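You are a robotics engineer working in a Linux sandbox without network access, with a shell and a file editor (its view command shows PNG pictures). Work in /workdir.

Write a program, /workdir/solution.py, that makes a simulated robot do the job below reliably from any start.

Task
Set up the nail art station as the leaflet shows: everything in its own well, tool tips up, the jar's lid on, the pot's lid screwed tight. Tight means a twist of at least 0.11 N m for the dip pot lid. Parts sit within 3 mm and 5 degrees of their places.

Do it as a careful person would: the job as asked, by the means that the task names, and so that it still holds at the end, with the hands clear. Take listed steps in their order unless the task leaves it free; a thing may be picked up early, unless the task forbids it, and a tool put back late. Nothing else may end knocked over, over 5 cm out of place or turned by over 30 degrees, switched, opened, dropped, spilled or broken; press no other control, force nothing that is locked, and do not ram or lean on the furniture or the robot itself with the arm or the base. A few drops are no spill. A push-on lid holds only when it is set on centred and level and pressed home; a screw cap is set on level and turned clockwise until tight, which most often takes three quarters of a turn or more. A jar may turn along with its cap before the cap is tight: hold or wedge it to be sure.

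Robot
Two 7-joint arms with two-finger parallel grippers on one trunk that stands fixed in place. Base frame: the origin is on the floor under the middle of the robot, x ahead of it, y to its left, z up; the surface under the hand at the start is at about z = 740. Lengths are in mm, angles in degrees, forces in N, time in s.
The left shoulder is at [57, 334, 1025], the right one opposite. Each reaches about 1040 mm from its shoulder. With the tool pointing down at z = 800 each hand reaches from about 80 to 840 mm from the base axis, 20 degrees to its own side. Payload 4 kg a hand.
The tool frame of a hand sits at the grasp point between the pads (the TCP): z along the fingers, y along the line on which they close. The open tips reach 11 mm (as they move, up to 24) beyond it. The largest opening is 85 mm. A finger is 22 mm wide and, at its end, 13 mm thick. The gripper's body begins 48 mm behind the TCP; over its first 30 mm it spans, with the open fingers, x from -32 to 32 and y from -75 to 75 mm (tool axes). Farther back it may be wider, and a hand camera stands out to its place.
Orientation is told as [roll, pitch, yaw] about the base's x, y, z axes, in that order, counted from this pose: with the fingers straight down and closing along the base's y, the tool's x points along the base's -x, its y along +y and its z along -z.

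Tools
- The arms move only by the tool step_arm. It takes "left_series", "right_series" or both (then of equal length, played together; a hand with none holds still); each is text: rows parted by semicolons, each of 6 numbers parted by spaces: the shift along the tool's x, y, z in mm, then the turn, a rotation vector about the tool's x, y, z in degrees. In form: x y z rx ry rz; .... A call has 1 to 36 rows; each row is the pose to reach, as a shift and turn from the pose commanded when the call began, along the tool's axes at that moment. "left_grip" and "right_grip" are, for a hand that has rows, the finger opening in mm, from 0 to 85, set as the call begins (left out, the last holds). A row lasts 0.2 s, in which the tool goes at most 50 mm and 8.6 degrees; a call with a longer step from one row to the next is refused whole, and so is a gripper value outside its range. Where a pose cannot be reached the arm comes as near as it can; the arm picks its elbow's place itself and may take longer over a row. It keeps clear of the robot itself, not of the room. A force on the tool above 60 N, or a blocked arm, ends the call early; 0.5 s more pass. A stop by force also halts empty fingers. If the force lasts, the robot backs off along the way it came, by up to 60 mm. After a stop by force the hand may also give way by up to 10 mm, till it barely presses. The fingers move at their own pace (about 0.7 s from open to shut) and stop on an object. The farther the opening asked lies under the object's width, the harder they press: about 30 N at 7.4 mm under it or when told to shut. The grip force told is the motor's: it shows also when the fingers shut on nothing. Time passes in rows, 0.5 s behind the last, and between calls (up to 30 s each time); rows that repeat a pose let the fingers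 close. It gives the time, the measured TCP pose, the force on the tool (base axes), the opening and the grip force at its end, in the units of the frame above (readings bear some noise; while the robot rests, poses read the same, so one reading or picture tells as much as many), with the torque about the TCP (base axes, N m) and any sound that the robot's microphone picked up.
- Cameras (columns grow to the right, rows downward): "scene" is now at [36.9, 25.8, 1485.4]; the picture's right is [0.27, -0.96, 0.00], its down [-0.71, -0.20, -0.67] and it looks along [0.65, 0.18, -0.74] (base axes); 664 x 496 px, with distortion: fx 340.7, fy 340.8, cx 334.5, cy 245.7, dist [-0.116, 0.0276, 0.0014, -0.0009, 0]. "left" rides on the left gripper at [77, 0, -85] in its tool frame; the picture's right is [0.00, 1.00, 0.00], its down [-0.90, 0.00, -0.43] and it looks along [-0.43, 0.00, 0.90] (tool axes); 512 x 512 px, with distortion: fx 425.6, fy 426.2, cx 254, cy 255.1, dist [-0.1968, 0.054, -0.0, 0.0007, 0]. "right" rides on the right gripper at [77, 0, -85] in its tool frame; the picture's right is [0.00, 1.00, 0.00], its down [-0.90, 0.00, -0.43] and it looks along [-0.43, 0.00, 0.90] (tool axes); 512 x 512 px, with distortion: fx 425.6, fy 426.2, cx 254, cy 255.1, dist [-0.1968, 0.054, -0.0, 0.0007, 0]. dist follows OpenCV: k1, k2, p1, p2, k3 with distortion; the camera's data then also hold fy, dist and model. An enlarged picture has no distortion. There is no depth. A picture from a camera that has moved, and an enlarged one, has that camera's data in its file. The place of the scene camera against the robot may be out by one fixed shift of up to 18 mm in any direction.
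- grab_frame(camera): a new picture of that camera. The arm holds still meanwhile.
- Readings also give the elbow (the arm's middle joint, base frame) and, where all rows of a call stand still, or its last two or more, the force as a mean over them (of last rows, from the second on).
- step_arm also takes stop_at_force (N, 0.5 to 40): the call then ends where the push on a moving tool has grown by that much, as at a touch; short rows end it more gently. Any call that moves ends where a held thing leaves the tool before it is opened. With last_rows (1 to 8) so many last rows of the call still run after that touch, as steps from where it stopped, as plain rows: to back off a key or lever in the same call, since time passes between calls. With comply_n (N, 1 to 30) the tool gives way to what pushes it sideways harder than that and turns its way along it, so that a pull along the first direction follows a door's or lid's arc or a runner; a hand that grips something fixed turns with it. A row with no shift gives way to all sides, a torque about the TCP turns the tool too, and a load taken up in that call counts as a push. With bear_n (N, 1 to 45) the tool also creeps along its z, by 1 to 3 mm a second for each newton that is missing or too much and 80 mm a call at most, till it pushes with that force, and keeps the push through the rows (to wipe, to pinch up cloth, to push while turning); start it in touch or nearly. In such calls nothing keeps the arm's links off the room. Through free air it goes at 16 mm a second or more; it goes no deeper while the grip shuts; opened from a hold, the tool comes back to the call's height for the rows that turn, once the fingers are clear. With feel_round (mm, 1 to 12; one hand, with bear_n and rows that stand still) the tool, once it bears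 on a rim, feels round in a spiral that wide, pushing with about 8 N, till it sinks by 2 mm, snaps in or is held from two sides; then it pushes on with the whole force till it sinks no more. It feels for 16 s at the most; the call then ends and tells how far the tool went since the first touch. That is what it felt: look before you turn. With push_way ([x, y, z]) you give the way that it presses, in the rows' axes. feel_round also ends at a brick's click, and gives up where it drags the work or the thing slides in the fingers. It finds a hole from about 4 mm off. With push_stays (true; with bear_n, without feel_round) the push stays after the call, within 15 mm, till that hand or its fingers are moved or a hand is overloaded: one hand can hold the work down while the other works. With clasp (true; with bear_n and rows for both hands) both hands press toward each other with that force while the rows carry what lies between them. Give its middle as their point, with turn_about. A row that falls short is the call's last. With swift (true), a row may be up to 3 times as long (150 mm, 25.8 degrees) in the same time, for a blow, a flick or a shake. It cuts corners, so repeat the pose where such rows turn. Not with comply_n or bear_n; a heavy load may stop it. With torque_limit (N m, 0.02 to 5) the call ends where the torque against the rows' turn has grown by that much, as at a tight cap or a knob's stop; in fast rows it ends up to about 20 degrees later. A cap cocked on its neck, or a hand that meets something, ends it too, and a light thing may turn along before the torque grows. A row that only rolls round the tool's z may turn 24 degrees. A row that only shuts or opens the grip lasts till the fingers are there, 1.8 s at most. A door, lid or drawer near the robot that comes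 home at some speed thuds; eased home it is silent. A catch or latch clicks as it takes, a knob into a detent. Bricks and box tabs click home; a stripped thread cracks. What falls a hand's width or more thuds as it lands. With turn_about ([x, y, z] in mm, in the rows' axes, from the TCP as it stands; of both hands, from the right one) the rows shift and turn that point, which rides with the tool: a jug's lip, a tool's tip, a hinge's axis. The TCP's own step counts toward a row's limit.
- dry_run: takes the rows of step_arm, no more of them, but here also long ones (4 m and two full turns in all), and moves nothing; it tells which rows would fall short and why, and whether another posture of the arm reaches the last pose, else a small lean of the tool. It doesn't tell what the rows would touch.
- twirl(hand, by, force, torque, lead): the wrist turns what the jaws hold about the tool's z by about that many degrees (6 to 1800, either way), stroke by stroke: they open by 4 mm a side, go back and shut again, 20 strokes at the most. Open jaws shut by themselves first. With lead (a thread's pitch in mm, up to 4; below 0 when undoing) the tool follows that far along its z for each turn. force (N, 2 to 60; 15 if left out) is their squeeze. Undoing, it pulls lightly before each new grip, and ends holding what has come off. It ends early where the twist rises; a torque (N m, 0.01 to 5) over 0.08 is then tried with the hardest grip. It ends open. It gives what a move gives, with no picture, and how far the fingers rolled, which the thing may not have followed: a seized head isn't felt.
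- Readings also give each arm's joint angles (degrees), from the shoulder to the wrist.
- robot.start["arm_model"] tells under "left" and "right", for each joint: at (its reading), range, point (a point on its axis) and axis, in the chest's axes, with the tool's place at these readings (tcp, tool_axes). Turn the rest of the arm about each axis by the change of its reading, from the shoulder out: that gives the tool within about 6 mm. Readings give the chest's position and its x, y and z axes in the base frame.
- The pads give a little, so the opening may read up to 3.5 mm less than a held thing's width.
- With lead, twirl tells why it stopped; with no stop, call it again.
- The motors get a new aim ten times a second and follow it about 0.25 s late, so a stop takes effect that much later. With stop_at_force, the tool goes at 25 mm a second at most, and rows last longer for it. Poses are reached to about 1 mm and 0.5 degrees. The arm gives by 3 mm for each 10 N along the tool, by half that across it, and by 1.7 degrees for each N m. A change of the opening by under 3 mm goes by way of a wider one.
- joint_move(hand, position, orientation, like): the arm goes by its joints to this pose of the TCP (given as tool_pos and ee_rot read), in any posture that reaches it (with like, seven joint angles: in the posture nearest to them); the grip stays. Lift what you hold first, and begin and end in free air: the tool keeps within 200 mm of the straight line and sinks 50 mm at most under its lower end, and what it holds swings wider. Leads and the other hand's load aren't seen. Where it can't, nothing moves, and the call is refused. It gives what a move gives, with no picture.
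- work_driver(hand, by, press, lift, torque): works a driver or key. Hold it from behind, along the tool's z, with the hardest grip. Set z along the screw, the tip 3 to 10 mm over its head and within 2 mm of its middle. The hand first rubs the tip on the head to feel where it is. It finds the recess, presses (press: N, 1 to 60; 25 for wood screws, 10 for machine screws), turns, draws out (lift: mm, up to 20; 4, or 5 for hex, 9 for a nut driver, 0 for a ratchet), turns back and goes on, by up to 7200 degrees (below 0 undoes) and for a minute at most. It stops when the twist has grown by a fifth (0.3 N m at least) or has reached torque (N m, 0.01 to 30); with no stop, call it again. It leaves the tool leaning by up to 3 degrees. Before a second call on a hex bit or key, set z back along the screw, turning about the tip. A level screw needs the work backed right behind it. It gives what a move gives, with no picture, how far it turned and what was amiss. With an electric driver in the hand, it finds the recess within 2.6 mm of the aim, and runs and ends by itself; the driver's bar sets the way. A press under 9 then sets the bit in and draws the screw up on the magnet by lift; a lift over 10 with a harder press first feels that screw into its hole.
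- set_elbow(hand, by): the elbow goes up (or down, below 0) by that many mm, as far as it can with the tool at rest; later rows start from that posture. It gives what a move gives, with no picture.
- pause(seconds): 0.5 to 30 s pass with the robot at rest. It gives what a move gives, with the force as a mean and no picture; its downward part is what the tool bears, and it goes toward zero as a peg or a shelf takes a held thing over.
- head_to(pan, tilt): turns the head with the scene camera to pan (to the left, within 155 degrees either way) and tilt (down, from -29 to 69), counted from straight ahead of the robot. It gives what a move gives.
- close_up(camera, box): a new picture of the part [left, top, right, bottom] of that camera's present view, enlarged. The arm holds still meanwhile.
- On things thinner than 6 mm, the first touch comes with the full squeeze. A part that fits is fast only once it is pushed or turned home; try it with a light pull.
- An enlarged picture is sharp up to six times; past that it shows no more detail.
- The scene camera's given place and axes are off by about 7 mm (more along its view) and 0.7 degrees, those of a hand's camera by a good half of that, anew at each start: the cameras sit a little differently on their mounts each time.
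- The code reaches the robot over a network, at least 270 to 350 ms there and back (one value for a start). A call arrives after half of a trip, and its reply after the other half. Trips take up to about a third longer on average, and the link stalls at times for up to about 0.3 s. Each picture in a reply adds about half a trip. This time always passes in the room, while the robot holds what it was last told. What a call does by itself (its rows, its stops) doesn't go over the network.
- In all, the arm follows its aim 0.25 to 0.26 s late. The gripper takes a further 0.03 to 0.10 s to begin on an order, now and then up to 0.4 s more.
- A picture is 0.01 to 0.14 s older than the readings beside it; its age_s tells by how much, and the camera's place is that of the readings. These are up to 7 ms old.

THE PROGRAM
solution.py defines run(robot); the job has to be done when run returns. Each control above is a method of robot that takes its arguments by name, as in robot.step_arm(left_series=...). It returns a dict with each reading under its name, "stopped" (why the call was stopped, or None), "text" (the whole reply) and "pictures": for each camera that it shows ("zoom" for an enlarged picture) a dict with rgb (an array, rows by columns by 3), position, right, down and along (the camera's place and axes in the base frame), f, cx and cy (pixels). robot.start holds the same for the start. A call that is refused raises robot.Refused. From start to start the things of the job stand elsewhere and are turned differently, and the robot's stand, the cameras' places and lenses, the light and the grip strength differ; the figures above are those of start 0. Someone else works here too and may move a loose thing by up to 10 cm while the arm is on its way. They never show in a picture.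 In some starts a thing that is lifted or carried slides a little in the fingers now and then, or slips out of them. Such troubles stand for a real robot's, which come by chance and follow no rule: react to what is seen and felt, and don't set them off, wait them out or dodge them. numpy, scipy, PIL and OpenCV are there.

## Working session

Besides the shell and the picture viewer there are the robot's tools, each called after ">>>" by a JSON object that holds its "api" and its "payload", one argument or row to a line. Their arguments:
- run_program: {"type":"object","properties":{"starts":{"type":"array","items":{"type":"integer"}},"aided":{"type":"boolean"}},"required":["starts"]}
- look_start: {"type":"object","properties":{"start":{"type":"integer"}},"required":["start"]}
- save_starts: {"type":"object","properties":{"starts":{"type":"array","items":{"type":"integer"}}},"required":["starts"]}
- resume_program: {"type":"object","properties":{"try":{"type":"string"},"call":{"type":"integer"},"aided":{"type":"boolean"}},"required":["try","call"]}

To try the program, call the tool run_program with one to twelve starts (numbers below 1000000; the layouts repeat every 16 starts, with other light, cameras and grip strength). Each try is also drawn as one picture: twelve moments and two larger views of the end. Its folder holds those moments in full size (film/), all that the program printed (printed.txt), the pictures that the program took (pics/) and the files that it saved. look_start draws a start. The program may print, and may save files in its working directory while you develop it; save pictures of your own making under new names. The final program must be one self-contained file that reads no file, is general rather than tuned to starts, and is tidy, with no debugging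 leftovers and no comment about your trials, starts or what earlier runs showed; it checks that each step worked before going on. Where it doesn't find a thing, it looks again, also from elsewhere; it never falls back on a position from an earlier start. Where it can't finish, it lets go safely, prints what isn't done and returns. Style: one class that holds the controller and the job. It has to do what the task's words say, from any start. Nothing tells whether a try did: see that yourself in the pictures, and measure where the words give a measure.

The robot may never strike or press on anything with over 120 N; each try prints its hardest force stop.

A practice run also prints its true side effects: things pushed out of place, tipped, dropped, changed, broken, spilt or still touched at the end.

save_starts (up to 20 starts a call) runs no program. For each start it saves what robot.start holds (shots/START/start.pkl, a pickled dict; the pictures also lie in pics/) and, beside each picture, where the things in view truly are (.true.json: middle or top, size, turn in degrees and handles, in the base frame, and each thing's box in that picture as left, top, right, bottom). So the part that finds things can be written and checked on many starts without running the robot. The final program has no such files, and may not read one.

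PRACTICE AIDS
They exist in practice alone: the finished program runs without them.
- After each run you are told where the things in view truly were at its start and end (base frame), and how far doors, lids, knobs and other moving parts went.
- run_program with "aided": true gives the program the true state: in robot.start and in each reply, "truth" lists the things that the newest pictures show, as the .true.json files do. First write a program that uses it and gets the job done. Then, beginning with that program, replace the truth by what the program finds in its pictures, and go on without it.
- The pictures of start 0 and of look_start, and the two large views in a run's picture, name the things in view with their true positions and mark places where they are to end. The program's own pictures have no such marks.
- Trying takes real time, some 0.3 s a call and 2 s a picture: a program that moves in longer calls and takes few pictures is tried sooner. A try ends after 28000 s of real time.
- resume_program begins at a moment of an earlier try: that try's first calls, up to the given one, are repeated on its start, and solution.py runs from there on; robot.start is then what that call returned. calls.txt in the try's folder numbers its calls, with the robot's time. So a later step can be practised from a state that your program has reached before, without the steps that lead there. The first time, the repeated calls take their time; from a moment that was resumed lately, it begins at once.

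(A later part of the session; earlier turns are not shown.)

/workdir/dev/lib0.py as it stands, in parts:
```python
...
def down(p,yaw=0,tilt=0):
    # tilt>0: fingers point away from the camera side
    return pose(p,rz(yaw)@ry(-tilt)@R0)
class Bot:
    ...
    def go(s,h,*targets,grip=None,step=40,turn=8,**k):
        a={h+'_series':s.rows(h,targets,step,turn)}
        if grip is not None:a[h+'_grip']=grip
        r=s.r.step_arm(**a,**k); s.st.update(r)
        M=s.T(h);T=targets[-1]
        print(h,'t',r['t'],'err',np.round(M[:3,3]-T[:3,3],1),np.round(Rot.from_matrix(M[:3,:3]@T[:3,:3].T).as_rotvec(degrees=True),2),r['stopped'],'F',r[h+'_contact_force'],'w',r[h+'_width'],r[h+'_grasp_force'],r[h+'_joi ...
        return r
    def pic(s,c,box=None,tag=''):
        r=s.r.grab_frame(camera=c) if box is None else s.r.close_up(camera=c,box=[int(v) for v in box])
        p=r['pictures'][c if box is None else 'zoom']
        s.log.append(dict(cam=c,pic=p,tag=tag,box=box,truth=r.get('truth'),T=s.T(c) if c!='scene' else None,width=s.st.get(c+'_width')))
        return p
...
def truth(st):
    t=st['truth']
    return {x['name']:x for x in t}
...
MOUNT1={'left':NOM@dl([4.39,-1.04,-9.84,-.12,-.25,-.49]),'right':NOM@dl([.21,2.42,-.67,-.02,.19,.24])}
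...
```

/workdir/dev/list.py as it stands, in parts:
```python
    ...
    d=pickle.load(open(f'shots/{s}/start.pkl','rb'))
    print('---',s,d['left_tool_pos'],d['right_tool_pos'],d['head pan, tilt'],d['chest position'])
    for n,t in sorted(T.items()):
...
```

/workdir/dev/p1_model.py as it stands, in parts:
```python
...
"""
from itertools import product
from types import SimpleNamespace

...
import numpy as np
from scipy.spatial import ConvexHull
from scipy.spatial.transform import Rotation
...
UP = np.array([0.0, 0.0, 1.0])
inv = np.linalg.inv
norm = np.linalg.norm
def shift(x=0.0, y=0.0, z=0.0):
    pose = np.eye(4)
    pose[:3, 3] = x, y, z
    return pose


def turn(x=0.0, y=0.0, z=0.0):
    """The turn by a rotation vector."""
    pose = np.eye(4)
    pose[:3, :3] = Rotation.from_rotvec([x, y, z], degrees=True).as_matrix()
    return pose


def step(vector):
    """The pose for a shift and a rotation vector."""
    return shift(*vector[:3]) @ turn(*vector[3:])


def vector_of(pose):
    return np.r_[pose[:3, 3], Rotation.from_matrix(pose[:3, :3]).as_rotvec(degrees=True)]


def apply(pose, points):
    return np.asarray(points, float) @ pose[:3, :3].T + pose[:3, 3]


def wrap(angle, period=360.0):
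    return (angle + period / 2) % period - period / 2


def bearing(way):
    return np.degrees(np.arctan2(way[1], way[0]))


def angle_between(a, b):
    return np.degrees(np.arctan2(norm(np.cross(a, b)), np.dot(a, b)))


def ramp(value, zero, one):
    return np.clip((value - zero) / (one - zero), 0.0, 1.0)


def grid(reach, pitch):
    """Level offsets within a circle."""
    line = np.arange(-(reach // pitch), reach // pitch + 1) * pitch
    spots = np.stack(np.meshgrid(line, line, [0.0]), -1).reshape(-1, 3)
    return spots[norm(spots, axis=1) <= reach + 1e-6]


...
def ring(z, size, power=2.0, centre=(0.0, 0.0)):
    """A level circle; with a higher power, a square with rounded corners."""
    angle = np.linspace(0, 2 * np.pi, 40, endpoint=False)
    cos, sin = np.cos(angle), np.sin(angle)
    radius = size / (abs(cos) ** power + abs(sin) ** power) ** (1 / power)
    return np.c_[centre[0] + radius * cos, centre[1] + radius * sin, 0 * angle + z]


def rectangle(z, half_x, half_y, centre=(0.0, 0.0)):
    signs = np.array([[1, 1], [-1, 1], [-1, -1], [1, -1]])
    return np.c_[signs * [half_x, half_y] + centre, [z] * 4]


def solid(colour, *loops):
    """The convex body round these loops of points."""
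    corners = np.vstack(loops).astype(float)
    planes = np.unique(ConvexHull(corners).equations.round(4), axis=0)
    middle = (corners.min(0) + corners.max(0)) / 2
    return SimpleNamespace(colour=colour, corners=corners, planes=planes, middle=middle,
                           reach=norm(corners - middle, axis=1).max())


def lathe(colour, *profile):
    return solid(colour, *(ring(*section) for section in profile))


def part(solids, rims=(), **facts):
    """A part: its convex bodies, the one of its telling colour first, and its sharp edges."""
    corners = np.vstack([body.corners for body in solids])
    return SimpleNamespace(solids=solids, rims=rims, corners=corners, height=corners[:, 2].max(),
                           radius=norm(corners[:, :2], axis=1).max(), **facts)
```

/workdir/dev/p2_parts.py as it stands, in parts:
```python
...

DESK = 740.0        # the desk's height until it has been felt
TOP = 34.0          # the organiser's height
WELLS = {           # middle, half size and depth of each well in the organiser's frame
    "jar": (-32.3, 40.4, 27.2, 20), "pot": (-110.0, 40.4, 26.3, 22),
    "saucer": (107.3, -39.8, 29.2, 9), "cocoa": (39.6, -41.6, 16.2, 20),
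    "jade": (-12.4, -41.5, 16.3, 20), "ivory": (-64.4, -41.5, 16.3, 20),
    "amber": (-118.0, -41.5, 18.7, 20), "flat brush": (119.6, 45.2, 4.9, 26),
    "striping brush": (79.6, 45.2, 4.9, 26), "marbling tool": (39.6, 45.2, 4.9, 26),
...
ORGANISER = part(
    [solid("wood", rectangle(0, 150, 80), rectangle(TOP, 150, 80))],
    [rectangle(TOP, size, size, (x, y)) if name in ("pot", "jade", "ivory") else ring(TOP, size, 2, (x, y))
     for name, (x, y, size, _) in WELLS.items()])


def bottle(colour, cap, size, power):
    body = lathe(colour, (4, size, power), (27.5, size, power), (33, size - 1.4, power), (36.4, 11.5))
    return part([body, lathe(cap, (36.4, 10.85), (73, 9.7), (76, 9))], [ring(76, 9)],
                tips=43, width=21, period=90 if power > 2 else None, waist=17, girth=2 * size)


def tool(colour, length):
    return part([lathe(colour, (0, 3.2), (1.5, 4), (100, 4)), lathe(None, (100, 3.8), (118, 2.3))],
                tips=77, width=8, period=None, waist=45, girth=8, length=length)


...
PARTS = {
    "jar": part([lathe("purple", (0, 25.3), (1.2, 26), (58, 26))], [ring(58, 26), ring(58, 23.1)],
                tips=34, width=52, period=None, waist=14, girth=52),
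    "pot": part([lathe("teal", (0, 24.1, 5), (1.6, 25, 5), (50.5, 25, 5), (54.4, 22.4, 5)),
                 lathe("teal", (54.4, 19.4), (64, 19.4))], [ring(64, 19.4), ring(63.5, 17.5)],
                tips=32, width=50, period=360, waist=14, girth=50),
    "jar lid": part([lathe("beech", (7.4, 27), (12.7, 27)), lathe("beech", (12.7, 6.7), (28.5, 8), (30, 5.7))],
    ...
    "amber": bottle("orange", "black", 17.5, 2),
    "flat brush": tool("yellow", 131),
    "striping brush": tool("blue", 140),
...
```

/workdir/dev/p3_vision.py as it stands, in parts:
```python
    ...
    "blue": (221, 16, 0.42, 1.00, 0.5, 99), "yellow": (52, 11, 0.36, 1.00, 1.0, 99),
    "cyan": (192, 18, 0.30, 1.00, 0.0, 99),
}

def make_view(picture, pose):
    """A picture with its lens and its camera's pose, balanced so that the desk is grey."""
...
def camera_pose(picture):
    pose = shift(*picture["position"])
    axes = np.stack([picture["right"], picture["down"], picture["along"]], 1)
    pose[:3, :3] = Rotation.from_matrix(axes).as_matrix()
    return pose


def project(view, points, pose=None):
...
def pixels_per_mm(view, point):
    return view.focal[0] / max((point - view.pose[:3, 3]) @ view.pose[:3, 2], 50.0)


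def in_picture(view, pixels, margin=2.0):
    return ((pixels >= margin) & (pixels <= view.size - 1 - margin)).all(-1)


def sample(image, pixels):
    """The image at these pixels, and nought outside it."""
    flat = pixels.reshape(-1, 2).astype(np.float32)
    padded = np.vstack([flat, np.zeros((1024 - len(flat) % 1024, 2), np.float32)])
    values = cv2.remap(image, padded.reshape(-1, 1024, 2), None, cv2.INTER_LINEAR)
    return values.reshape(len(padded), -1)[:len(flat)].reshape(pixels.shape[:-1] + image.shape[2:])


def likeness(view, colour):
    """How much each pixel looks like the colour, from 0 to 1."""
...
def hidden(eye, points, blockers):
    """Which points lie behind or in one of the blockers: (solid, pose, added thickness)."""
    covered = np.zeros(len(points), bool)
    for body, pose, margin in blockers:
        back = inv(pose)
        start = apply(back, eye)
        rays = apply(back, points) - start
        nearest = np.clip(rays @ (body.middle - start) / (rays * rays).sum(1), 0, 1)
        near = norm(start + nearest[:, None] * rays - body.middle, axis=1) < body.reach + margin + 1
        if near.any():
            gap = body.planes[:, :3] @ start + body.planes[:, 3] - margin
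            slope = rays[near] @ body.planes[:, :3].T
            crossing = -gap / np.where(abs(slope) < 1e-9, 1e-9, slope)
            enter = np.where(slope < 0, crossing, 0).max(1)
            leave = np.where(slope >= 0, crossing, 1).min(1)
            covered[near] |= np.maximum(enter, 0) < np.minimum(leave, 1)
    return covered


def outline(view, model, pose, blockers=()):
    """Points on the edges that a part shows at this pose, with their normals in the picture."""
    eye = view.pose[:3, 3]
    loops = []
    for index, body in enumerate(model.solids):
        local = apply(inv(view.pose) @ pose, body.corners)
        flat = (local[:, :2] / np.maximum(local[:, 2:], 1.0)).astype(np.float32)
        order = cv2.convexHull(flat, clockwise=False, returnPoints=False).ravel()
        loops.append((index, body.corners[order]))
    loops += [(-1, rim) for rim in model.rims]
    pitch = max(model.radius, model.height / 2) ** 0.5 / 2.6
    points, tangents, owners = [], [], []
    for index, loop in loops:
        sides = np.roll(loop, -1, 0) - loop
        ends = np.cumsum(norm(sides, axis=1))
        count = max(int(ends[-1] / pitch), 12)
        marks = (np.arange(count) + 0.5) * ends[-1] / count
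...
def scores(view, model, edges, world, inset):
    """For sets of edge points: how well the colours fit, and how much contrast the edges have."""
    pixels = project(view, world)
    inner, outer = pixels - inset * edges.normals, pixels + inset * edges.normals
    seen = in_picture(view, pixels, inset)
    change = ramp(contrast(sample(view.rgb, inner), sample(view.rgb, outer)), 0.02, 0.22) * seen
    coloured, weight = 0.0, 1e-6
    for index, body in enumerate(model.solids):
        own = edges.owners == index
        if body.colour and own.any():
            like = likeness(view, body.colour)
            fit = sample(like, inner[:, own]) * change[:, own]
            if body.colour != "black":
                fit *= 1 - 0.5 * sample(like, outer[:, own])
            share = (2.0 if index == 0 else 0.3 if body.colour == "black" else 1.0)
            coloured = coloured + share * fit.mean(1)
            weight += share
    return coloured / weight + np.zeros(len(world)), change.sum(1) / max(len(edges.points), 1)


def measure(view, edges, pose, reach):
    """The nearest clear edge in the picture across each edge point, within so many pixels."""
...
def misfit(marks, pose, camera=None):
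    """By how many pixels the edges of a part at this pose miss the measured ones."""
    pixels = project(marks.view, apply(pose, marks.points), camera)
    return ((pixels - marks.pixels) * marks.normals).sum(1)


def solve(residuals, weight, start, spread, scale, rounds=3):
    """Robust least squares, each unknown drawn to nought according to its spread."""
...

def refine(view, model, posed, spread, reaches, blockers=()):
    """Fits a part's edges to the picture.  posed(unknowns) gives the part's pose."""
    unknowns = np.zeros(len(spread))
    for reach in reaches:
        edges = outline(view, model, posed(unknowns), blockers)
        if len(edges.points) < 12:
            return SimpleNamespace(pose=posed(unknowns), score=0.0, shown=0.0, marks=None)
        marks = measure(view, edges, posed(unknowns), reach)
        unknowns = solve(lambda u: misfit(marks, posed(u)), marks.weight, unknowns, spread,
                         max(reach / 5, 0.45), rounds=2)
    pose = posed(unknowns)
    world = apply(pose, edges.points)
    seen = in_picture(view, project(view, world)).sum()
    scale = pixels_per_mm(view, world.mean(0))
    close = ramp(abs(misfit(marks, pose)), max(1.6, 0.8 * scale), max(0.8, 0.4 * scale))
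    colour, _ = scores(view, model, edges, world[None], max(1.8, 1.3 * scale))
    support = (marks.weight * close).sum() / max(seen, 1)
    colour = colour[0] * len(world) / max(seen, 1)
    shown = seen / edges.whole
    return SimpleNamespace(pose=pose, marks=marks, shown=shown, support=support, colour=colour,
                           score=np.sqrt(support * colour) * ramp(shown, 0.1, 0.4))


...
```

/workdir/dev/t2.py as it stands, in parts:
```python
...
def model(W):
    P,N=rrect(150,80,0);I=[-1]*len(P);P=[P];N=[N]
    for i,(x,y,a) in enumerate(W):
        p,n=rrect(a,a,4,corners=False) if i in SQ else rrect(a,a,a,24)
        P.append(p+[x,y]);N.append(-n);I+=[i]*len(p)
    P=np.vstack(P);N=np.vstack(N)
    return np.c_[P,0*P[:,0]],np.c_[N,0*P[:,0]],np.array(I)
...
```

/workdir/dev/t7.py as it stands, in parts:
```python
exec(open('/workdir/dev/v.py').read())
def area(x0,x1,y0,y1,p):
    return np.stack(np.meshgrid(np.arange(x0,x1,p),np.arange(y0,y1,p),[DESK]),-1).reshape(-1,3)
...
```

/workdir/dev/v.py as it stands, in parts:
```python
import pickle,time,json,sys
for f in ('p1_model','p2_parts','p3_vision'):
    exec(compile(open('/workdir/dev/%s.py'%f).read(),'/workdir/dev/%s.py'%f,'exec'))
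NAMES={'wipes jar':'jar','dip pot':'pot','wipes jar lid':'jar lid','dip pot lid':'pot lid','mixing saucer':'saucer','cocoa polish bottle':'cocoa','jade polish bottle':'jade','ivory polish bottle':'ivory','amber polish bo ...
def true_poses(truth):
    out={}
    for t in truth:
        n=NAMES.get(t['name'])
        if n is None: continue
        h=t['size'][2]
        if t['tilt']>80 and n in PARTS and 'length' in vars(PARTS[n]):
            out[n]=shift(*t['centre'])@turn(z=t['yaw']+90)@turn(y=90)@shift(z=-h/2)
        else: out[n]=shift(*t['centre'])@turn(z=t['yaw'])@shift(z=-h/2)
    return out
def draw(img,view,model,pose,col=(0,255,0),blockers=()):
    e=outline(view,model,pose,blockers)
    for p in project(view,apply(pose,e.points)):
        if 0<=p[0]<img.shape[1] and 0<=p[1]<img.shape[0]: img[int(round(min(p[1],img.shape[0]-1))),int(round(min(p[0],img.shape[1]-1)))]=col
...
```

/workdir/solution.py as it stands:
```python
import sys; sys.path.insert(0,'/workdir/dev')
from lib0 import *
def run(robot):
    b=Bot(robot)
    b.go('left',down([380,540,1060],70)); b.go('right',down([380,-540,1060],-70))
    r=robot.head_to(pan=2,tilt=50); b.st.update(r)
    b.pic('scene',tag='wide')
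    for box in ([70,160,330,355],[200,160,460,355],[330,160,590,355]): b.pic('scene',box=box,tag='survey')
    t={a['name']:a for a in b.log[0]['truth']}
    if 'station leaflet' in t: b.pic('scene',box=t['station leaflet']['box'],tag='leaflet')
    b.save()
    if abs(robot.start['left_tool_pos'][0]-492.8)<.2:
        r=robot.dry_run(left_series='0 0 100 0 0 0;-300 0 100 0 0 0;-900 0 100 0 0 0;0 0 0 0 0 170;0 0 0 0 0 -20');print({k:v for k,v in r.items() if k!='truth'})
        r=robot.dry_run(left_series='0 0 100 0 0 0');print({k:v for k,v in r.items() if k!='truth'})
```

View /workdir/dev/a.png

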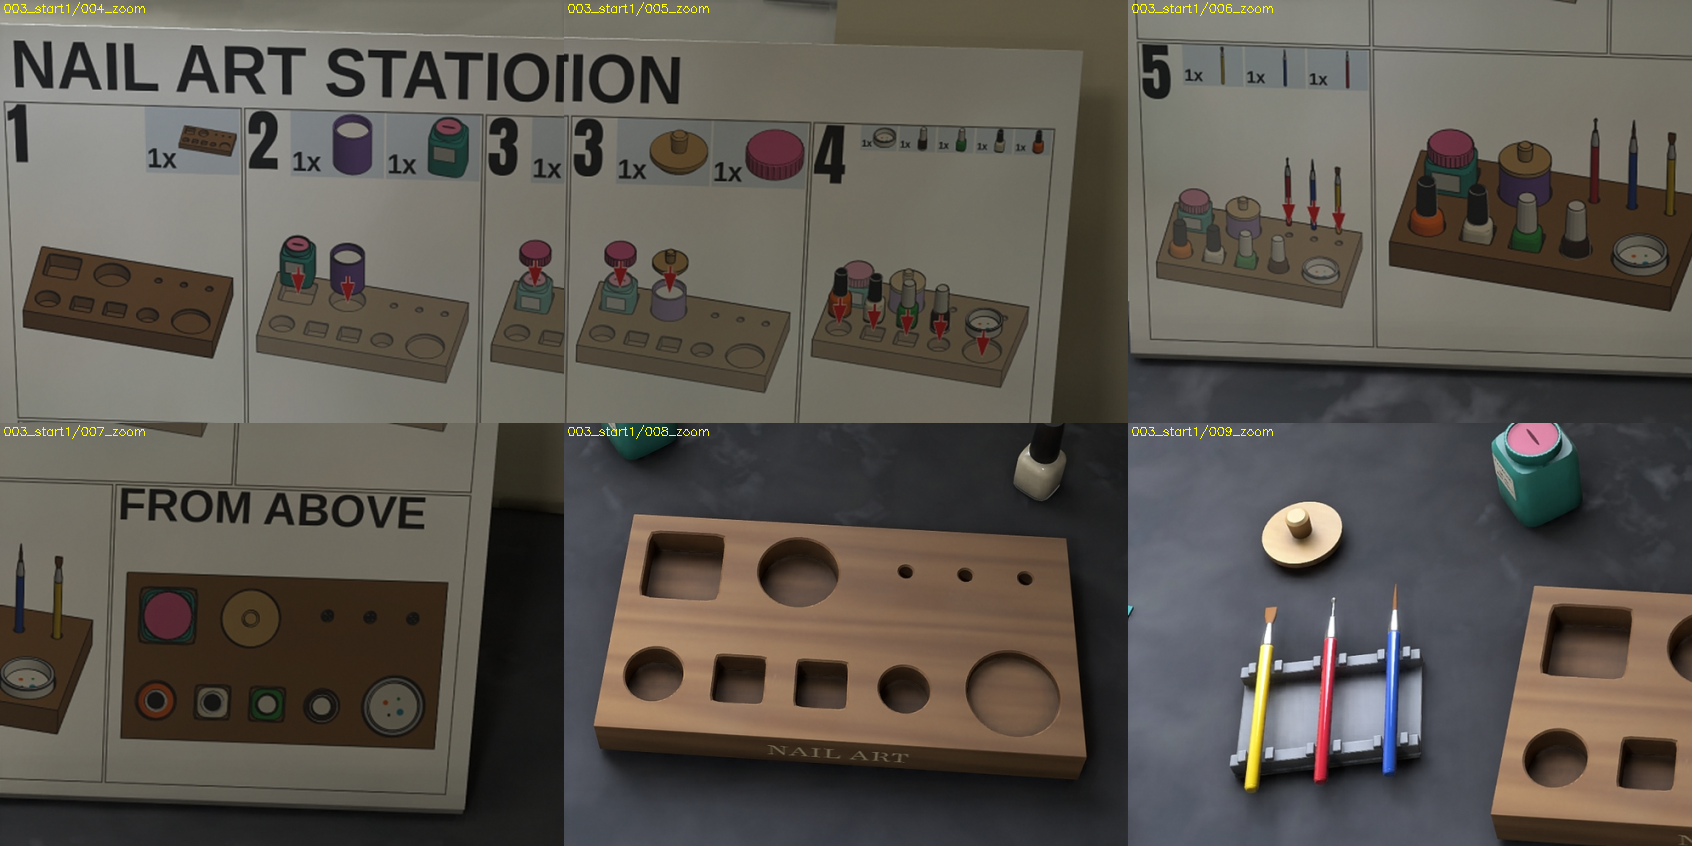

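```bash
cd /workdir
python3 - <<'EOF'
import re
p=open('dev/p1_model.py').read()
p=p.replace('''from itertools import product
''','''from functools import lru_cache
from itertools import product
''')
p=p[:p.index('def solid(')]+'''def solid(colour, *loops):
    """The convex body round these loops of points."""
    corners = np.vstack(loops).astype(float)
    hull = ConvexHull(corners)
    middle = (corners.min(0) + corners.max(0)) / 2
    return SimpleNamespace(colour=colour, corners=corners, faces=corners[hull.simplices], middle=middle,
                           planes=np.unique(hull.equations.round(4), axis=0),
                           reach=norm(corners - middle, axis=1).max())


def lathe(colour, *profile):
    return solid(colour, *(ring(*section) for section in profile))


def skin(body):
    """Points spread over a body's surface."""
    pitch = np.clip(body.reach / 8, 6, 12)
    count = int(2 * body.reach / pitch) + 1
    shares = np.array([(a, b, count - a - b) for a in range(count + 1) for b in range(count + 1 - a)])
    points = np.vstack([body.corners, *(shares / count @ body.faces)])
    return points[np.unique(np.round(points / pitch), axis=0, return_index=True)[1]]


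def part(solids, rims=(), **facts):
    """A part: its convex bodies, the one of its telling colour first, and its sharp edges."""
    corners = np.vstack([body.corners for body in solids])
    return SimpleNamespace(solids=solids, rims=rims, corners=corners, height=corners[:, 2].max(),
                           radius=norm(corners[:, :2], axis=1).max(),
                           skin=np.vstack([skin(body) for body in solids]), **facts)


def gap(bodies, pose, points):
    """The least distance, or somewhat less, from these points to the bodies at this pose."""
    local, least = apply(inv(pose), points), 50.0
    for body in bodies:
        near = local[(abs(local - body.middle) < body.reach + least).all(1)]
        if len(near):
            least = min(least, (near @ body.planes[:, :3].T + body.planes[:, 3]).max(1).min())
    return least


'''
open('dev/p1_model.py','w').write(p)

p=open('dev/p2_parts.py').read()
p=p.replace('''     for name, (x, y, size, _) in WELLS.items()])
''','''     for name, (x, y, size, _) in WELLS.items()])
LEAFLET = part([solid("paper", rectangle(0, 210, 1.5), rectangle(265, 210, 1.5, (0, 135)))])
REST = part([solid(None, rectangle(0, 36, 56), rectangle(18, 36, 56))])
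''')
p=p.replace('''    return part([lathe(colour, (0, 3.2), (1.5, 4), (100, 4)), lathe(None, (100, 3.8), (118, 2.3))],
                tips=77, width=8, period=None, waist=45, girth=8, length=length)
''','''    head = [lathe("steel", (100, 3.8), (118, 2.3)), lathe(None, (118, 1.5), (length, 1))]
    return part([lathe(colour, (0, 3.2), (1.5, 4), (100, 4)), *head],
                tips=77, width=8, period=period, waist=45, girth=8)
''').replace('def tool(colour, length):','def tool(colour, length, period=None):').replace('tool("yellow", 131)','tool("yellow", 131, 180)')
p=p.rstrip()+'''
TOOLS = ("flat brush", "striping brush", "marbling tool")
LIDS = {"jar lid": ("jar", 51.0), "pot lid": ("pot", 55.0)}     # what each closes, and at which height

'''
open('dev/p2_parts.py','w').write(p)

p=open('dev/p3_vision.py').read()
p=p.replace('''    "cyan": (192, 18, 0.30, 1.00, 0.0, 99),
''','''    "steel": (40, 180, 0.00, 0.32, 1.2, 99), "paper": (45, 40, 0.00, 0.25, 1.3, 99),
''')
p=p.replace('''    for index, body in enumerate(model.solids):
        local = apply(inv(view.pose) @ pose, body.corners)
''','''    for index, body in enumerate(model.solids):
        if body.colour is None:
            continue
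        local = apply(inv(view.pose) @ pose, body.corners)
''')
p=p.replace("if body.colour and own.any():","if own.any():")
p=p.replace('''            gap = body.planes[:, :3] @ start + body.planes[:, 3] - margin
''','''            outside = body.planes[:, :3] @ start + body.planes[:, 3] - margin
''').replace("crossing = -gap /","crossing = -outside /")
p=p[:p.index('def refine(')]+'''def refine(views, model, posed, spread, reach, blockers=()):
    """Fits a part's edges to the pictures from so many mm off.  posed(unknowns) gives its pose."""
    unknowns = np.zeros(len(spread))
    pose = posed(unknowns)
    for share, least in ((1.0, 3.5), (0.7, 3.0), (0.45, 2.5), (0.25, 2.0), (0.1, 2.0)):
        shown = [(view, outline(view, model, pose, blockers)) for view in views]
        shown = [(view, edges) for view, edges in shown if len(edges.points) >= 12]
        if not shown:
            return SimpleNamespace(pose=pose, score=0.0, support=0.0)
        pixels = [max(share * reach * pixels_per_mm(view, pose[:3, 3]), least) for view, _ in shown]
        marks = [measure(view, edges, pose, far) for (view, edges), far in zip(shown, pixels)]
        unknowns = solve(lambda u: np.concatenate([misfit(some, posed(u)) for some in marks]),
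                         np.concatenate([some.weight for some in marks]), unknowns, spread,
                         max(max(pixels) / 5, 0.45), rounds=2)
        pose = posed(unknowns)
    grades = [grade(model, edges, some, pose) for (_, edges), some in zip(shown, marks)]
    score, support = np.mean(grades, axis=0)
    return SimpleNamespace(pose=pose, score=score, support=support)


def grade(model, edges, marks, pose):
    """How well a fit agrees with the picture, from 0 to 1: in all, and by its edges alone."""
    view, world = marks.view, apply(pose, edges.points)
    seen = max(in_picture(view, project(view, world)).sum(), 1)
    scale = pixels_per_mm(view, world.mean(0))
    close = ramp(abs(misfit(marks, pose)), max(1.6, 0.8 * scale), max(0.8, 0.4 * scale))
    colour = scores(view, model, edges, world[None], max(1.8, 1.3 * scale))[0][0] * len(world) / seen
    support = (marks.weight * close).sum() / seen
    return np.sqrt(support * min(colour, 1.0)) * ramp(seen / edges.whole, 0.1, 0.4), support


def about_middle(model, pose, vector):
    """The pose shifted, and turned about the part's middle, along the axes of its frame of reference."""
    middle = apply(pose, [0, 0, model.height / 2])
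    return shift(*middle) @ step(vector) @ shift(*-middle) @ pose


def refine_level(views, model, pose, blockers=(), reach=5.0, rise=0.3):
    """Fits a part that rests on something level, whose height is known to within rise."""
    return refine(views, model, lambda u: about_middle(model, pose, [*u[:3], 0, 0, u[3]]),
                  [2 * reach, 2 * reach, rise, 10], reach, blockers)


def refine_freely(views, model, pose, blockers=(), reach=4.0, tilt=5.0):
    return refine(views, model, lambda u: about_middle(model, pose, u),
                  [2 * reach] * 3 + [tilt] * 3, reach, blockers)


def search(view, model, attitudes, spots, blockers=(), keep=4):
    """The likeliest poses of a part, from these attitudes (poses over the origin) at these spots."""
    body = model.solids[0]
    present = cv2.blur(likeness(view, body.colour), (5, 5))
    spots = spots[in_picture(view, project(view, spots), -60)]
    eye, guesses = view.pose[:3, 3], []
    for attitude in attitudes:
        middle = apply(attitude, body.middle)
        spokes = apply(attitude, body.corners[::len(body.corners) // 7]) - middle
        probes = middle + np.vstack([0.4 * spokes, 0.88 * spokes])
        likely = spots[sample(present, project(view, spots[:, None] + probes)).mean(1) > 0.2]
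        tiles = np.round(likely[:, :2] / (0.2 * (eye[2] - middle[2])))
        for tile in np.unique(tiles, axis=0):
            group = likely[(tiles == tile).all(1)]
            edges = outline(view, model, shift(*group.mean(0)) @ attitude)
            if len(edges.points) < 0.25 * edges.whole:
                continue
            thin = slice(None, None, max(len(edges.points) // int(1.5 * model.radius + 20), 1))
            edges = SimpleNamespace(points=edges.points[thin], normals=edges.normals[thin],
                                    owners=edges.owners[thin])
            inset = max(2.5 * pixels_per_mm(view, group.mean(0) + middle), 2.0)
            colour, edge = scores(view, model, edges, group[:, None] + apply(attitude, edges.points), inset)
            total = colour * (0.5 + edge)
            guesses += [(total[k], shift(*group[k]) @ attitude) for k in np.argsort(-total)[:6]]
    chosen = []
    for _, pose in sorted(guesses, key=lambda guess: -guess[0]):
        gaps = (vector_of(inv(other) @ pose) for other in chosen)
        if len(chosen) < keep and all(norm(apart[:3]) > 12 or norm(apart[3:]) > 20 for apart in gaps):
            if not hidden(eye, apply(pose, body.corners[::5]), blockers).mean() > 0.8:
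                chosen.append(pose)
    return chosen


def stencil(views, colour, spots, inner, outer, keep=3):
    """Level poses at which a box of this colour shows within an outer box that lacks it.

    The spots are a square grid; a box is given by its least and greatest x and y.
    """
    plan = np.max([sample(likeness(view, colour), project(view, spots)) for view in views], axis=0)
    pitch = spots[1, 0, 0] - spots[0, 0, 0]
    half = int(norm(np.abs(outer).reshape(2, 2).max(1)) / pitch) + 1
    offsets = np.moveaxis(np.mgrid[-half:half + 1, -half:half + 1], 0, -1) * pitch
    best, yaws = np.zeros(plan.shape), np.zeros(plan.shape)
    for yaw in range(0, 360 if sum(inner) else 180, 4):
        x, y = np.moveaxis(offsets @ turn(z=yaw)[:2, :2], -1, 0)
        inside, around = (ramp(np.min([x - a, b - x, y - c, d - y], axis=0), -pitch / 2, pitch / 2)
                          for a, b, c, d in (inner, outer))
        kernel = inside / inside.sum() - (around - inside) / (around - inside).sum()
        answer = cv2.filter2D(plan, -1, kernel.astype(np.float32), borderType=cv2.BORDER_CONSTANT)
        best, yaws = np.maximum(best, answer), np.where(answer > best, yaw, yaws)
    poses = []
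    while len(poses) < keep and best.max() > 0.15:
        cell = np.unravel_index(best.argmax(), best.shape)
        poses.append(shift(*spots[cell]) @ turn(z=yaws[cell]))
        best[norm(spots - spots[cell], axis=-1) < 0.4 * (inner[1] - inner[0])] = 0
    return poses


def sheet(area, pitch, height):
    """A square grid of spots over an area, which is given by its least and greatest x and y."""
    lines = np.arange(*area[:2], pitch), np.arange(*area[2:], pitch), [height]
    return np.stack(np.meshgrid(*lines, indexing="ij"), -1)[:, :, 0].astype(float)


'''
open('dev/p3_vision.py','w').write(p)
EOF
cat > dev/p4_hand.py <<'EOF'
# ---------------------------------------------------------------------------- hands and arms

SIDES = {"left": 1, "right": -1}
OTHER = {"left": "right", "right": "left"}
DOWN = np.diag([-1.0, 1.0, -1.0, 1.0])
MOUNT = shift(77, 0, -85) @ turn(y=-25.5) @ turn(z=90)      # a hand camera's pose by the drawing
UPPER_ARM, FOREARM, WRIST = 421.0, 314.0, 310.0


def hand_pose(point, yaw, lean=0.0):
    """Fingers down, or leaning so that they point away from the camera's side."""
    return shift(*point) @ turn(z=yaw) @ turn(y=-lean) @ DOWN


def fingertip(width):
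    """How far the fingertips reach beyond the grasp point at this opening."""
    return np.sqrt(57.5 ** 2 - (width / 2 - 5.5) ** 2) - 33


@lru_cache
def hand_solids(width):
    """The hand's bodies at this opening; the four of the fingers come first."""
    tip, half = fingertip(width), width / 2
    pad = (11, [(half, tip), (half + 9, tip), (half + 14, tip - 12), (half + 14, tip - 38), (half, tip - 38)])
    links = (19, [(half + 1, tip - 40), (half + 17, tip - 28), (half + 32, tip - 50), (66, -72), (8, -80)])
    fingers = [solid(None, [(x, side * y, z) for x in (-depth, depth) for y, z in profile])
               for depth, profile in (pad, links) for side in (-1, 1)]
    return [*fingers, solid(None, rectangle(-48, 32, 45), rectangle(-78, 38, 68), rectangle(-100, 40, 68)),
            solid(None, rectangle(-68, 32, 48, (64, 0)), rectangle(-130, 36, 48, (68, 0))),
            solid(None, ring(-100, 50)[::5], ring(-WRIST - 45, 50)[::5])]


def posture(shoulder, pose):
    """For an arm with its elbow up: how far it is stretched, and its wrist's bend and roll.

    The roll runs from 0 to 360 between the last joint's stops.
    """
    span = apply(pose, [0, 0, -WRIST]) - shoulder
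    stretch = norm(span)
    along = span / stretch
    rising = UP - along * along[2]
    near = (UPPER_ARM ** 2 - FOREARM ** 2 + stretch ** 2) / (2 * stretch)
    forearm = span - near * along - np.sqrt(max(UPPER_ARM ** 2 - near ** 2, 0)) * rising / norm(rising)
    pivot = np.cross(forearm, pose[:3, 2]) @ pose[:3, :3]
    return stretch, angle_between(forearm, pose[:3, 2]), np.degrees(np.arctan2(-pivot[0], pivot[1])) % 360


def strain(shoulder, pose):
    """How awkward a pose is for an arm: infinite where it is out of reach."""
    stretch, bend, roll = posture(shoulder, pose)
    from_trunk = norm(apply(pose, [0, 0, -WRIST])[:2])
    if not (280 < stretch < 715 and 12 < bend < 108 and 25 < roll < 335 and from_trunk > 250):
        return np.inf
    return (8 * ((roll - 180) / 120) ** 2 + max(stretch - 680, 0) / 4 + max(330 - stretch, 0) / 4
            + max(25 - bend, 0))


def attitude_of(pose):
    """A hand's yaw, pitch and roll, counted from fingers down."""
    return Rotation.from_matrix((pose @ DOWN)[:3, :3]).as_euler("ZYX", degrees=True)


def between(start, end, count, extra=0.0):
    """So many poses on the way from start to end, with an extra turn about the vertical."""
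    first = attitude_of(start)
    change = wrap(attitude_of(end) - first) + [extra, 0, 0]
    poses = []
    for share in np.arange(1, count + 1) / count:
        pose = shift(*(start[:3, 3] + share * (end[:3, 3] - start[:3, 3])))
        pose[:3, :3] = Rotation.from_euler("ZYX", first + share * change, degrees=True).as_matrix()
        poses.append(pose @ DOWN)
    return poses


def line(start, end, pace=40.0, extra=0.0):
    """The rows from start to end, none longer than pace."""
    swing = norm(wrap(attitude_of(end) - attitude_of(start)) + [extra, 0, 0])
    count = max(norm(end[:3, 3] - start[:3, 3]) / pace, swing / 7.5, 1)
    return between(start, end, int(np.ceil(count)), extra)


EOF
sed -i "s/for f in ('p1_model','p2_parts','p3_vision'):/for f in ('p1_model','p2_parts','p3_vision','p4_hand'):/; s/and 'length' in vars(PARTS\[n\])/and n in TOOLS/" dev/v.py
cat > dev/t8.py <<'EOF'
exec(open('/workdir/dev/v.py').read())
sys.path.insert(0,'/workdir/dev')
import lib0
print(np.round(MOUNT-lib0.NOM,3).max(), {n:len(m.skin) for n,m in PARTS.items()},len(ORGANISER.skin),len(LEAFLET.skin))
for yaw in (0,70,140): print(posture(np.array([60,335,1025.]),hand_pose([492.8,229.2,1038.6],yaw)))
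log=pickle.load(open('runs/007_start1/log.pkl','rb'))
ims=[]
for e in log:
    if e['cam']=='scene' or e['box'] is not None: continue
    v=make_view(e['pic'],e['T']@lib0.MOUNT1[e['cam']])
    img=e['pic']['rgb'].copy()
    for b in hand_solids(round(e['width']))[:4]:
        b=SimpleNamespace(**{**vars(b),'colour':'black'})
        draw(img,v,SimpleNamespace(solids=[b],rims=[],radius=4,height=4),e['T'])
    cv2.putText(img,'%s %.0f'%(e['tag'],e['width']),(3,20),0,0.6,(255,255,0),1)
    ims.append(img)
print(len(ims))
ims=ims[::max(len(ims)//8,1)][:8]
while len(ims)%4: ims.append(0*ims[0])
cv2.imwrite('dev/a.png',cv2.resize(np.vstack([np.hstack(ims[k:k+4]) for k in range(0,len(ims),4)])[...,::-1],None,fx=.85,fy=.85,interpolation=cv2.INTER_AREA))
EOF
time python3 dev/t8.py
```

```text
0.0 {'jar': 442, 'pot': 532, 'jar lid': 188, 'pot lid': 170, 'saucer': 258, 'cocoa': 248, 'jade': 248, 'ivory': 248, 'amber': 280, 'flat brush': 100, 'striping brush': 101, 'marbling tool': 100} 930 1221
(np.float64(550.6600039952057), np.float64(76.4894724638391), np.float64(13.73682350266432))
(np.float64(550.6600039952057), np.float64(76.4894724638391), np.float64(83.73682350266432))
(np.float64(550.6600039952057), np.float64(76.4894724638391), np.float64(153.73682350266432))
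14
real	0m3.014s
user	0m2.582s
sys	0m0.366s
```

View /workdir/dev/a.png

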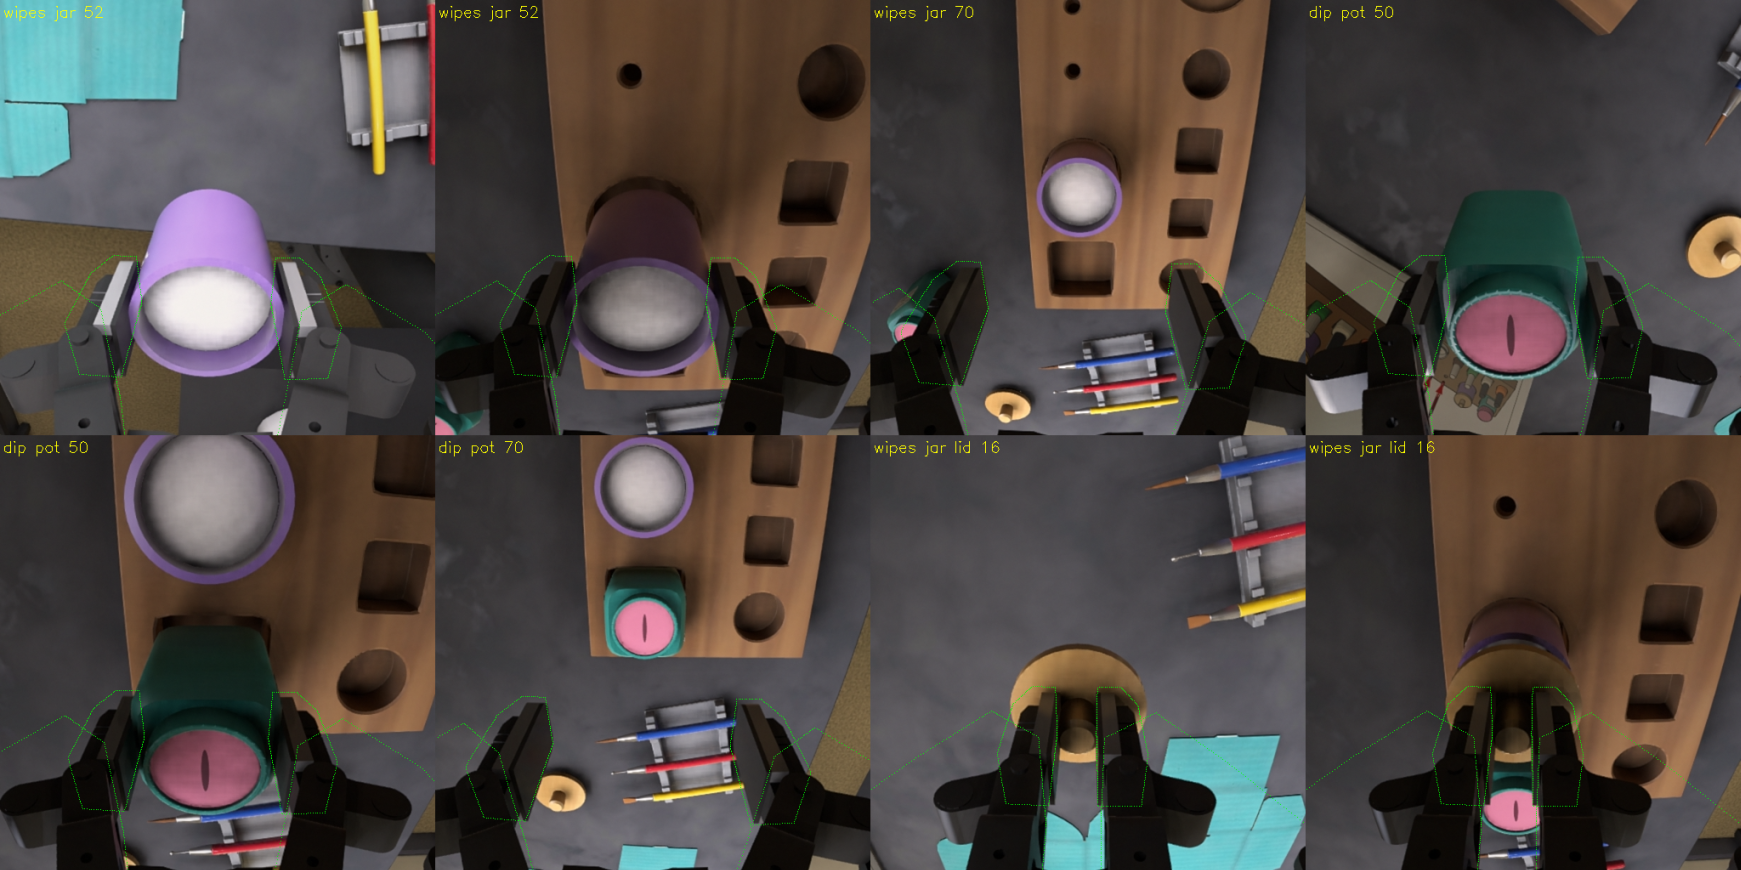

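```bash
cd /workdir; python3 - <<'EOF'
p=open('dev/p3_vision.py').read()
p=p.replace('''        shown = [(view, edges) for view, edges in shown if len(edges.points) >= 12]
''','''        shown = [(view, edges) for view, edges in shown
                 if in_picture(view, project(view, apply(pose, edges.points))).sum() >= 12]
''')
p=p.replace('''    grades = [grade(model, edges, some, pose) for (_, edges), some in zip(shown, marks)]
    score, support = np.mean(grades, axis=0)
    return SimpleNamespace(pose=pose, score=score, support=support)
''','''    colour, support, share = np.transpose([grade(model, edges, some, pose)
                                           for (_, edges), some in zip(shown, marks)])
    colour, support = (np.average(values, weights=share) for values in (colour, support))
    enough = ramp(share.max(), 0.08, 0.3)
    return SimpleNamespace(pose=pose, score=np.sqrt(support * colour) * enough, support=support * enough)
''')
p=p.replace('''    """How well a fit agrees with the picture, from 0 to 1: in all, and by its edges alone."""''','''    """How well a fit's colours and edges agree with the picture, and how much of it shows: 0 to 1."""''')
p=p.replace('''    support = (marks.weight * close).sum() / seen
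    return np.sqrt(support * min(colour, 1.0)) * ramp(seen / edges.whole, 0.1, 0.4), support
''','''    return min(colour, 1.0), (marks.weight * close).sum() / seen, seen / edges.whole
''')
p=p.replace("reach=5.0, rise=0.3)","reach=5.0, rise=0.01)")
p=p.rstrip()+'''


def lying(model, pose):
    """A part on its side along the pose's x, the middle of its main body over the pose's origin."""
    return pose @ shift(-model.solids[0].middle[2], 0, model.girth / 2) @ turn(y=90) @ turn(z=90)


def find_upright(views, model, area, height, blockers):
    """Fits of a part that stands at this height in the area."""
    attitudes = [turn(z=yaw) for yaw in ((0, 30, 60) if model.square else (0,))]
    spots = sheet(area, 3.5, height).reshape(-1, 3)
    return [refine_level(views, model, pose, blockers)
            for view in views for pose in search(view, model, attitudes, spots, blockers)]


def find_lying(views, model, area, height, blockers):
    """Fits of a part that lies on its side at about this height in the area."""
    box = np.array([-1, 1, 0, 0]) * model.solids[0].middle[2] + np.array([0, 0, -1, 1]) * model.girth / 2
    spots = sheet(area, 2.0, height + model.girth / 2)
    poses = stencil(views, model.solids[0].colour, spots, box, box + [-10, 10, -7, 7])
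    return [refine_level(views, model, lying(model, pose @ shift(z=-model.girth / 2) @ turn(z=yaw)),
                         blockers, reach=6.0) for pose in poses for yaw in (0, 180)]


def best_of(fits):
    return max(fits, key=lambda fit: fit.score, default=SimpleNamespace(pose=None, score=0.0, support=0.0))


def dots_turn(view, pose):
    """How far the saucer's orange and blue dots are turned from where this pose has them, or None."""
    floor = grid(15, 0.5) + [0, 0, 5.5]
    red, _, blue = sample(view.rgb, project(view, apply(pose, floor))).T
    warmth = (red - blue) / (red + blue + 10)
    warmth -= np.median(warmth)
    orange, cyan = (np.median(floor[np.argsort(way * warmth)[:24]], axis=0) for way in (-1, 1))
    if abs(norm(cyan - orange) - 16.8) > 3:
        return None
    return bearing(cyan - orange) + 30.5


def label_votes(view, pose, blockers):
    """For each side of the pot: above nought where the picture shows its label, below where not."""
    votes, eye = np.zeros(4), view.pose[:3, 3]
    patch = np.array([(x, -25.5, z) for x in np.linspace(-11, 11, 6) for z in np.linspace(21, 36, 5)])
    for side in range(4):
        face = pose @ turn(z=90 * side)
        points = apply(face, patch)
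        pixels = project(view, points)
        shown = in_picture(view, pixels) & ~hidden(eye, points, [*view.blockers, *blockers])
        facing = np.cos(np.radians(angle_between(eye - points.mean(0), -face[:3, 1])))
        if shown.mean() > 0.5:
            bare = sample(likeness(view, "teal"), pixels[shown]).mean()
            votes[side] = (1 - 2 * bare) * ramp(facing, 0.15, 0.45)
    return votes


'''
open('dev/p3_vision.py','w').write(p)
p=open('dev/p1_model.py').read()
p=p.replace('def part(solids, rims=(), **facts):','def part(solids, rims=(), square=False, **facts):').replace('''radius=norm(corners[:, :2], axis=1).max(),
''','''radius=norm(corners[:, :2], axis=1).max(), square=square,
''')
open('dev/p1_model.py','w').write(p)
p=open('dev/p2_parts.py').read()
p=p.replace('''[ring(76, 9)],
''','''[ring(76, 9)], square=power > 2,
''').replace("tips=32, width=50, period=360","square=True, tips=32, width=50, period=360").replace("waist=45, girth=8","waist=48, girth=8")
p=p.replace("DESK = 740.0        # the desk's height until it has been felt","DESK = 740.0        # the desk's height until it has been measured\nWORK_AREA = (230, 920, -540, 680)")
open('dev/p2_parts.py','w').write(p)
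EOF
cat > dev/p5_robot.py <<'EOF'
# ---------------------------------------------------------------------------------- the robot

SEEN = 0.5          # the least score at which a part counts as found
LEANS = (0, 15, -15, 30, -30, 45, -45)


class Setback(Exception):
    """A step did not work out."""


class Station:
    """The controller and the job."""

    def __init__(self, robot):
        self.robot = robot
        self.readings = dict(robot.start)
        chest, arms = np.array(robot.start["chest position"]), robot.start["arm_model"]
        self.shoulders = {hand: chest + arms[hand]["point"][1] for hand in SIDES}
        self.mounts = dict.fromkeys(SIDES, MOUNT)
        self.scene_error = np.eye(4)
        self.desk = DESK
        self.organiser = None
        self.leaflets = []
        self.rest = None
        self.ground = None      # the outline of the desk that things were seen standing on
        self.places = {}        # where each part was last seen
        self.held = {}          # for a hand that holds a part: its name and its pose in the hand
        self.done = set()

    # ------------------------------------------------------------------------------ readings

    def call(self, control, **arguments):
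        reply = getattr(self.robot, control)(**arguments)
        self.readings.update(reply)
        return reply["stopped"]

    def tool(self, hand):
        pose = shift(*self.readings[f"{hand}_tool_pos"])
        pose[:3, :3] = Rotation.from_euler("xyz", self.readings[f"{hand}_ee_rot"], degrees=True).as_matrix()
        return pose @ DOWN

    def width(self, hand):
        return self.readings[f"{hand}_width"]

    def bodies(self, width):
        return hand_solids(int(np.clip(round(width), 0, 85)))

    def load(self, hand):
        """The pose of the part that a hand holds."""
        return self.tool(hand) @ self.held[hand][1]

    # ----------------------------------------------------------------------- what stands where

    def parts_but(self, names):
        return [(PARTS[name], pose) for name, pose in self.places.items() if name not in names]

    def obstacles(self, *names):
        """Points on all that stands on the desk, but for these parts."""
        things = [(ORGANISER, self.organiser), *((LEAFLET, pose) for pose in self.leaflets)]
        if self.rest is not None and not set(names) & set(TOOLS):
            things.append((REST, self.rest))
        return np.vstack([apply(pose, model.skin) for model, pose in things + self.parts_but(names)])

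    def blockers(self, *names):
        """What may hide a thing from a camera, but for the things named."""
        things = self.parts_but(names)
        things += [(PARTS[name], self.load(hand)) for hand, (name, _) in self.held.items() if name not in names]
        if "organiser" not in names:
            things.append((ORGANISER, self.organiser))
        return [(body, pose, 1.5) for model, pose in things for body in model.solids]

    def target(self, name):
        """Where the leaflet puts a part."""
        if name in LIDS:
            vessel, height = LIDS[name]
            return self.places[vessel] @ shift(z=height)
        x, y, _, depth = WELLS[name]
        return self.organiser @ shift(x, y, TOP - depth)

    def vacant(self, name, pose):
        """Whether a part could be here, given what else is."""
        middle = apply(pose, PARTS[name].solids[0].middle)
        for leaflet in self.leaflets:
            x, y, _ = apply(inv(leaflet), middle)
            if abs(x) < 210 and y > 0:
                return False
        others = [(ORGANISER, self.organiser), *self.parts_but([name])]
        return all(gap(model.solids, where, middle[None]) > 3 for model, where in others)

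    # -------------------------------------------------------------------------------- moving

    def play(self, hand, poses, grip=None, **options):
        """Moves a hand through these poses, and tells why it stopped early if it did."""
        if grip is not None:
            options[f"{hand}_grip"] = float(np.clip(grip, 0, 85))
        for first in range(0, len(poses), 22):
            back = inv(self.tool(hand))
            rows = (" ".join(f"{value:.2f}" for value in vector_of(back @ pose)) for pose in poses[first:first + 22])
            stopped = self.call("step_arm", **{f"{hand}_series": ";".join(rows)}, **options)
            self.check_hold(hand)
            if stopped:
                return stopped
        return None

    def check_hold(self, hand):
        if hand in self.held and self.width(hand) < self.held[hand][2] - 4:
            raise Setback("it slipped out of the fingers")

    def move(self, hand, goal, grip=None, pace=40.0):
        """Moves a hand straight to a pose through free air."""
        stopped = self.play(hand, line(self.tool(hand), goal, pace), grip)
        if stopped:
            raise Setback(stopped)

    def settle(self, hand, goal, within=0.8):
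        """Moves a hand straight to a pose and corrects what it falls short by."""
        for _ in range(4):
            error = vector_of(inv(self.tool(hand)) @ goal)
            if norm(error[:3]) < within and norm(error[3:]) < 0.5 * within + 0.2:
                return
            self.move(hand, goal, pace=20.0)
        if norm((self.tool(hand) - goal)[:3, 3]) > within + 2.5:
            raise Setback("the arm fell short")

    def feel(self, hand, goal, force, pace):
        """Moves a hand straight to a pose until it touches something; tells whether it did."""
        return self.play(hand, line(self.tool(hand), goal, pace), stop_at_force=force) is not None

    def grip(self, hand, width):
        self.play(hand, [self.tool(hand)], grip=width)

    def moving_bodies(self, hand, width):
        """A hand's bodies and those of its load, each with its pose in the hand."""
        groups = [(self.bodies(width), np.eye(4))]
        if hand in self.held:
            groups.append((PARTS[self.held[hand][0]].solids, self.held[hand][1]))
        return groups

    def travel(self, hand, goal, grip=None):
        """Takes a hand to a pose by rising, crossing over everything, and coming down."""
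        start = self.tool(hand)
        roll = 180 - SIDES[hand] * self.readings[f"{hand}_joint angles"][6]
        for pose in [start, *between(start, goal, 24)]:
            roll += wrap(posture(self.shoulders[hand], pose)[2] - roll)
        extra = -360 * (roll // 360)
        groups = self.moving_bodies(hand, max(self.width(hand), grip or 0))
        corners = np.vstack([apply(inside, body.corners) for bodies, inside in groups for body in bodies])
        hang = max(-(corners @ pose[2, :3]).min() for pose in [start, *between(start, goal, 8, extra)])
        points = np.zeros((0, 3)) if self.organiser is None else self.obstacles()
        for height in self.desk + hang + np.arange(92, 300, 15):
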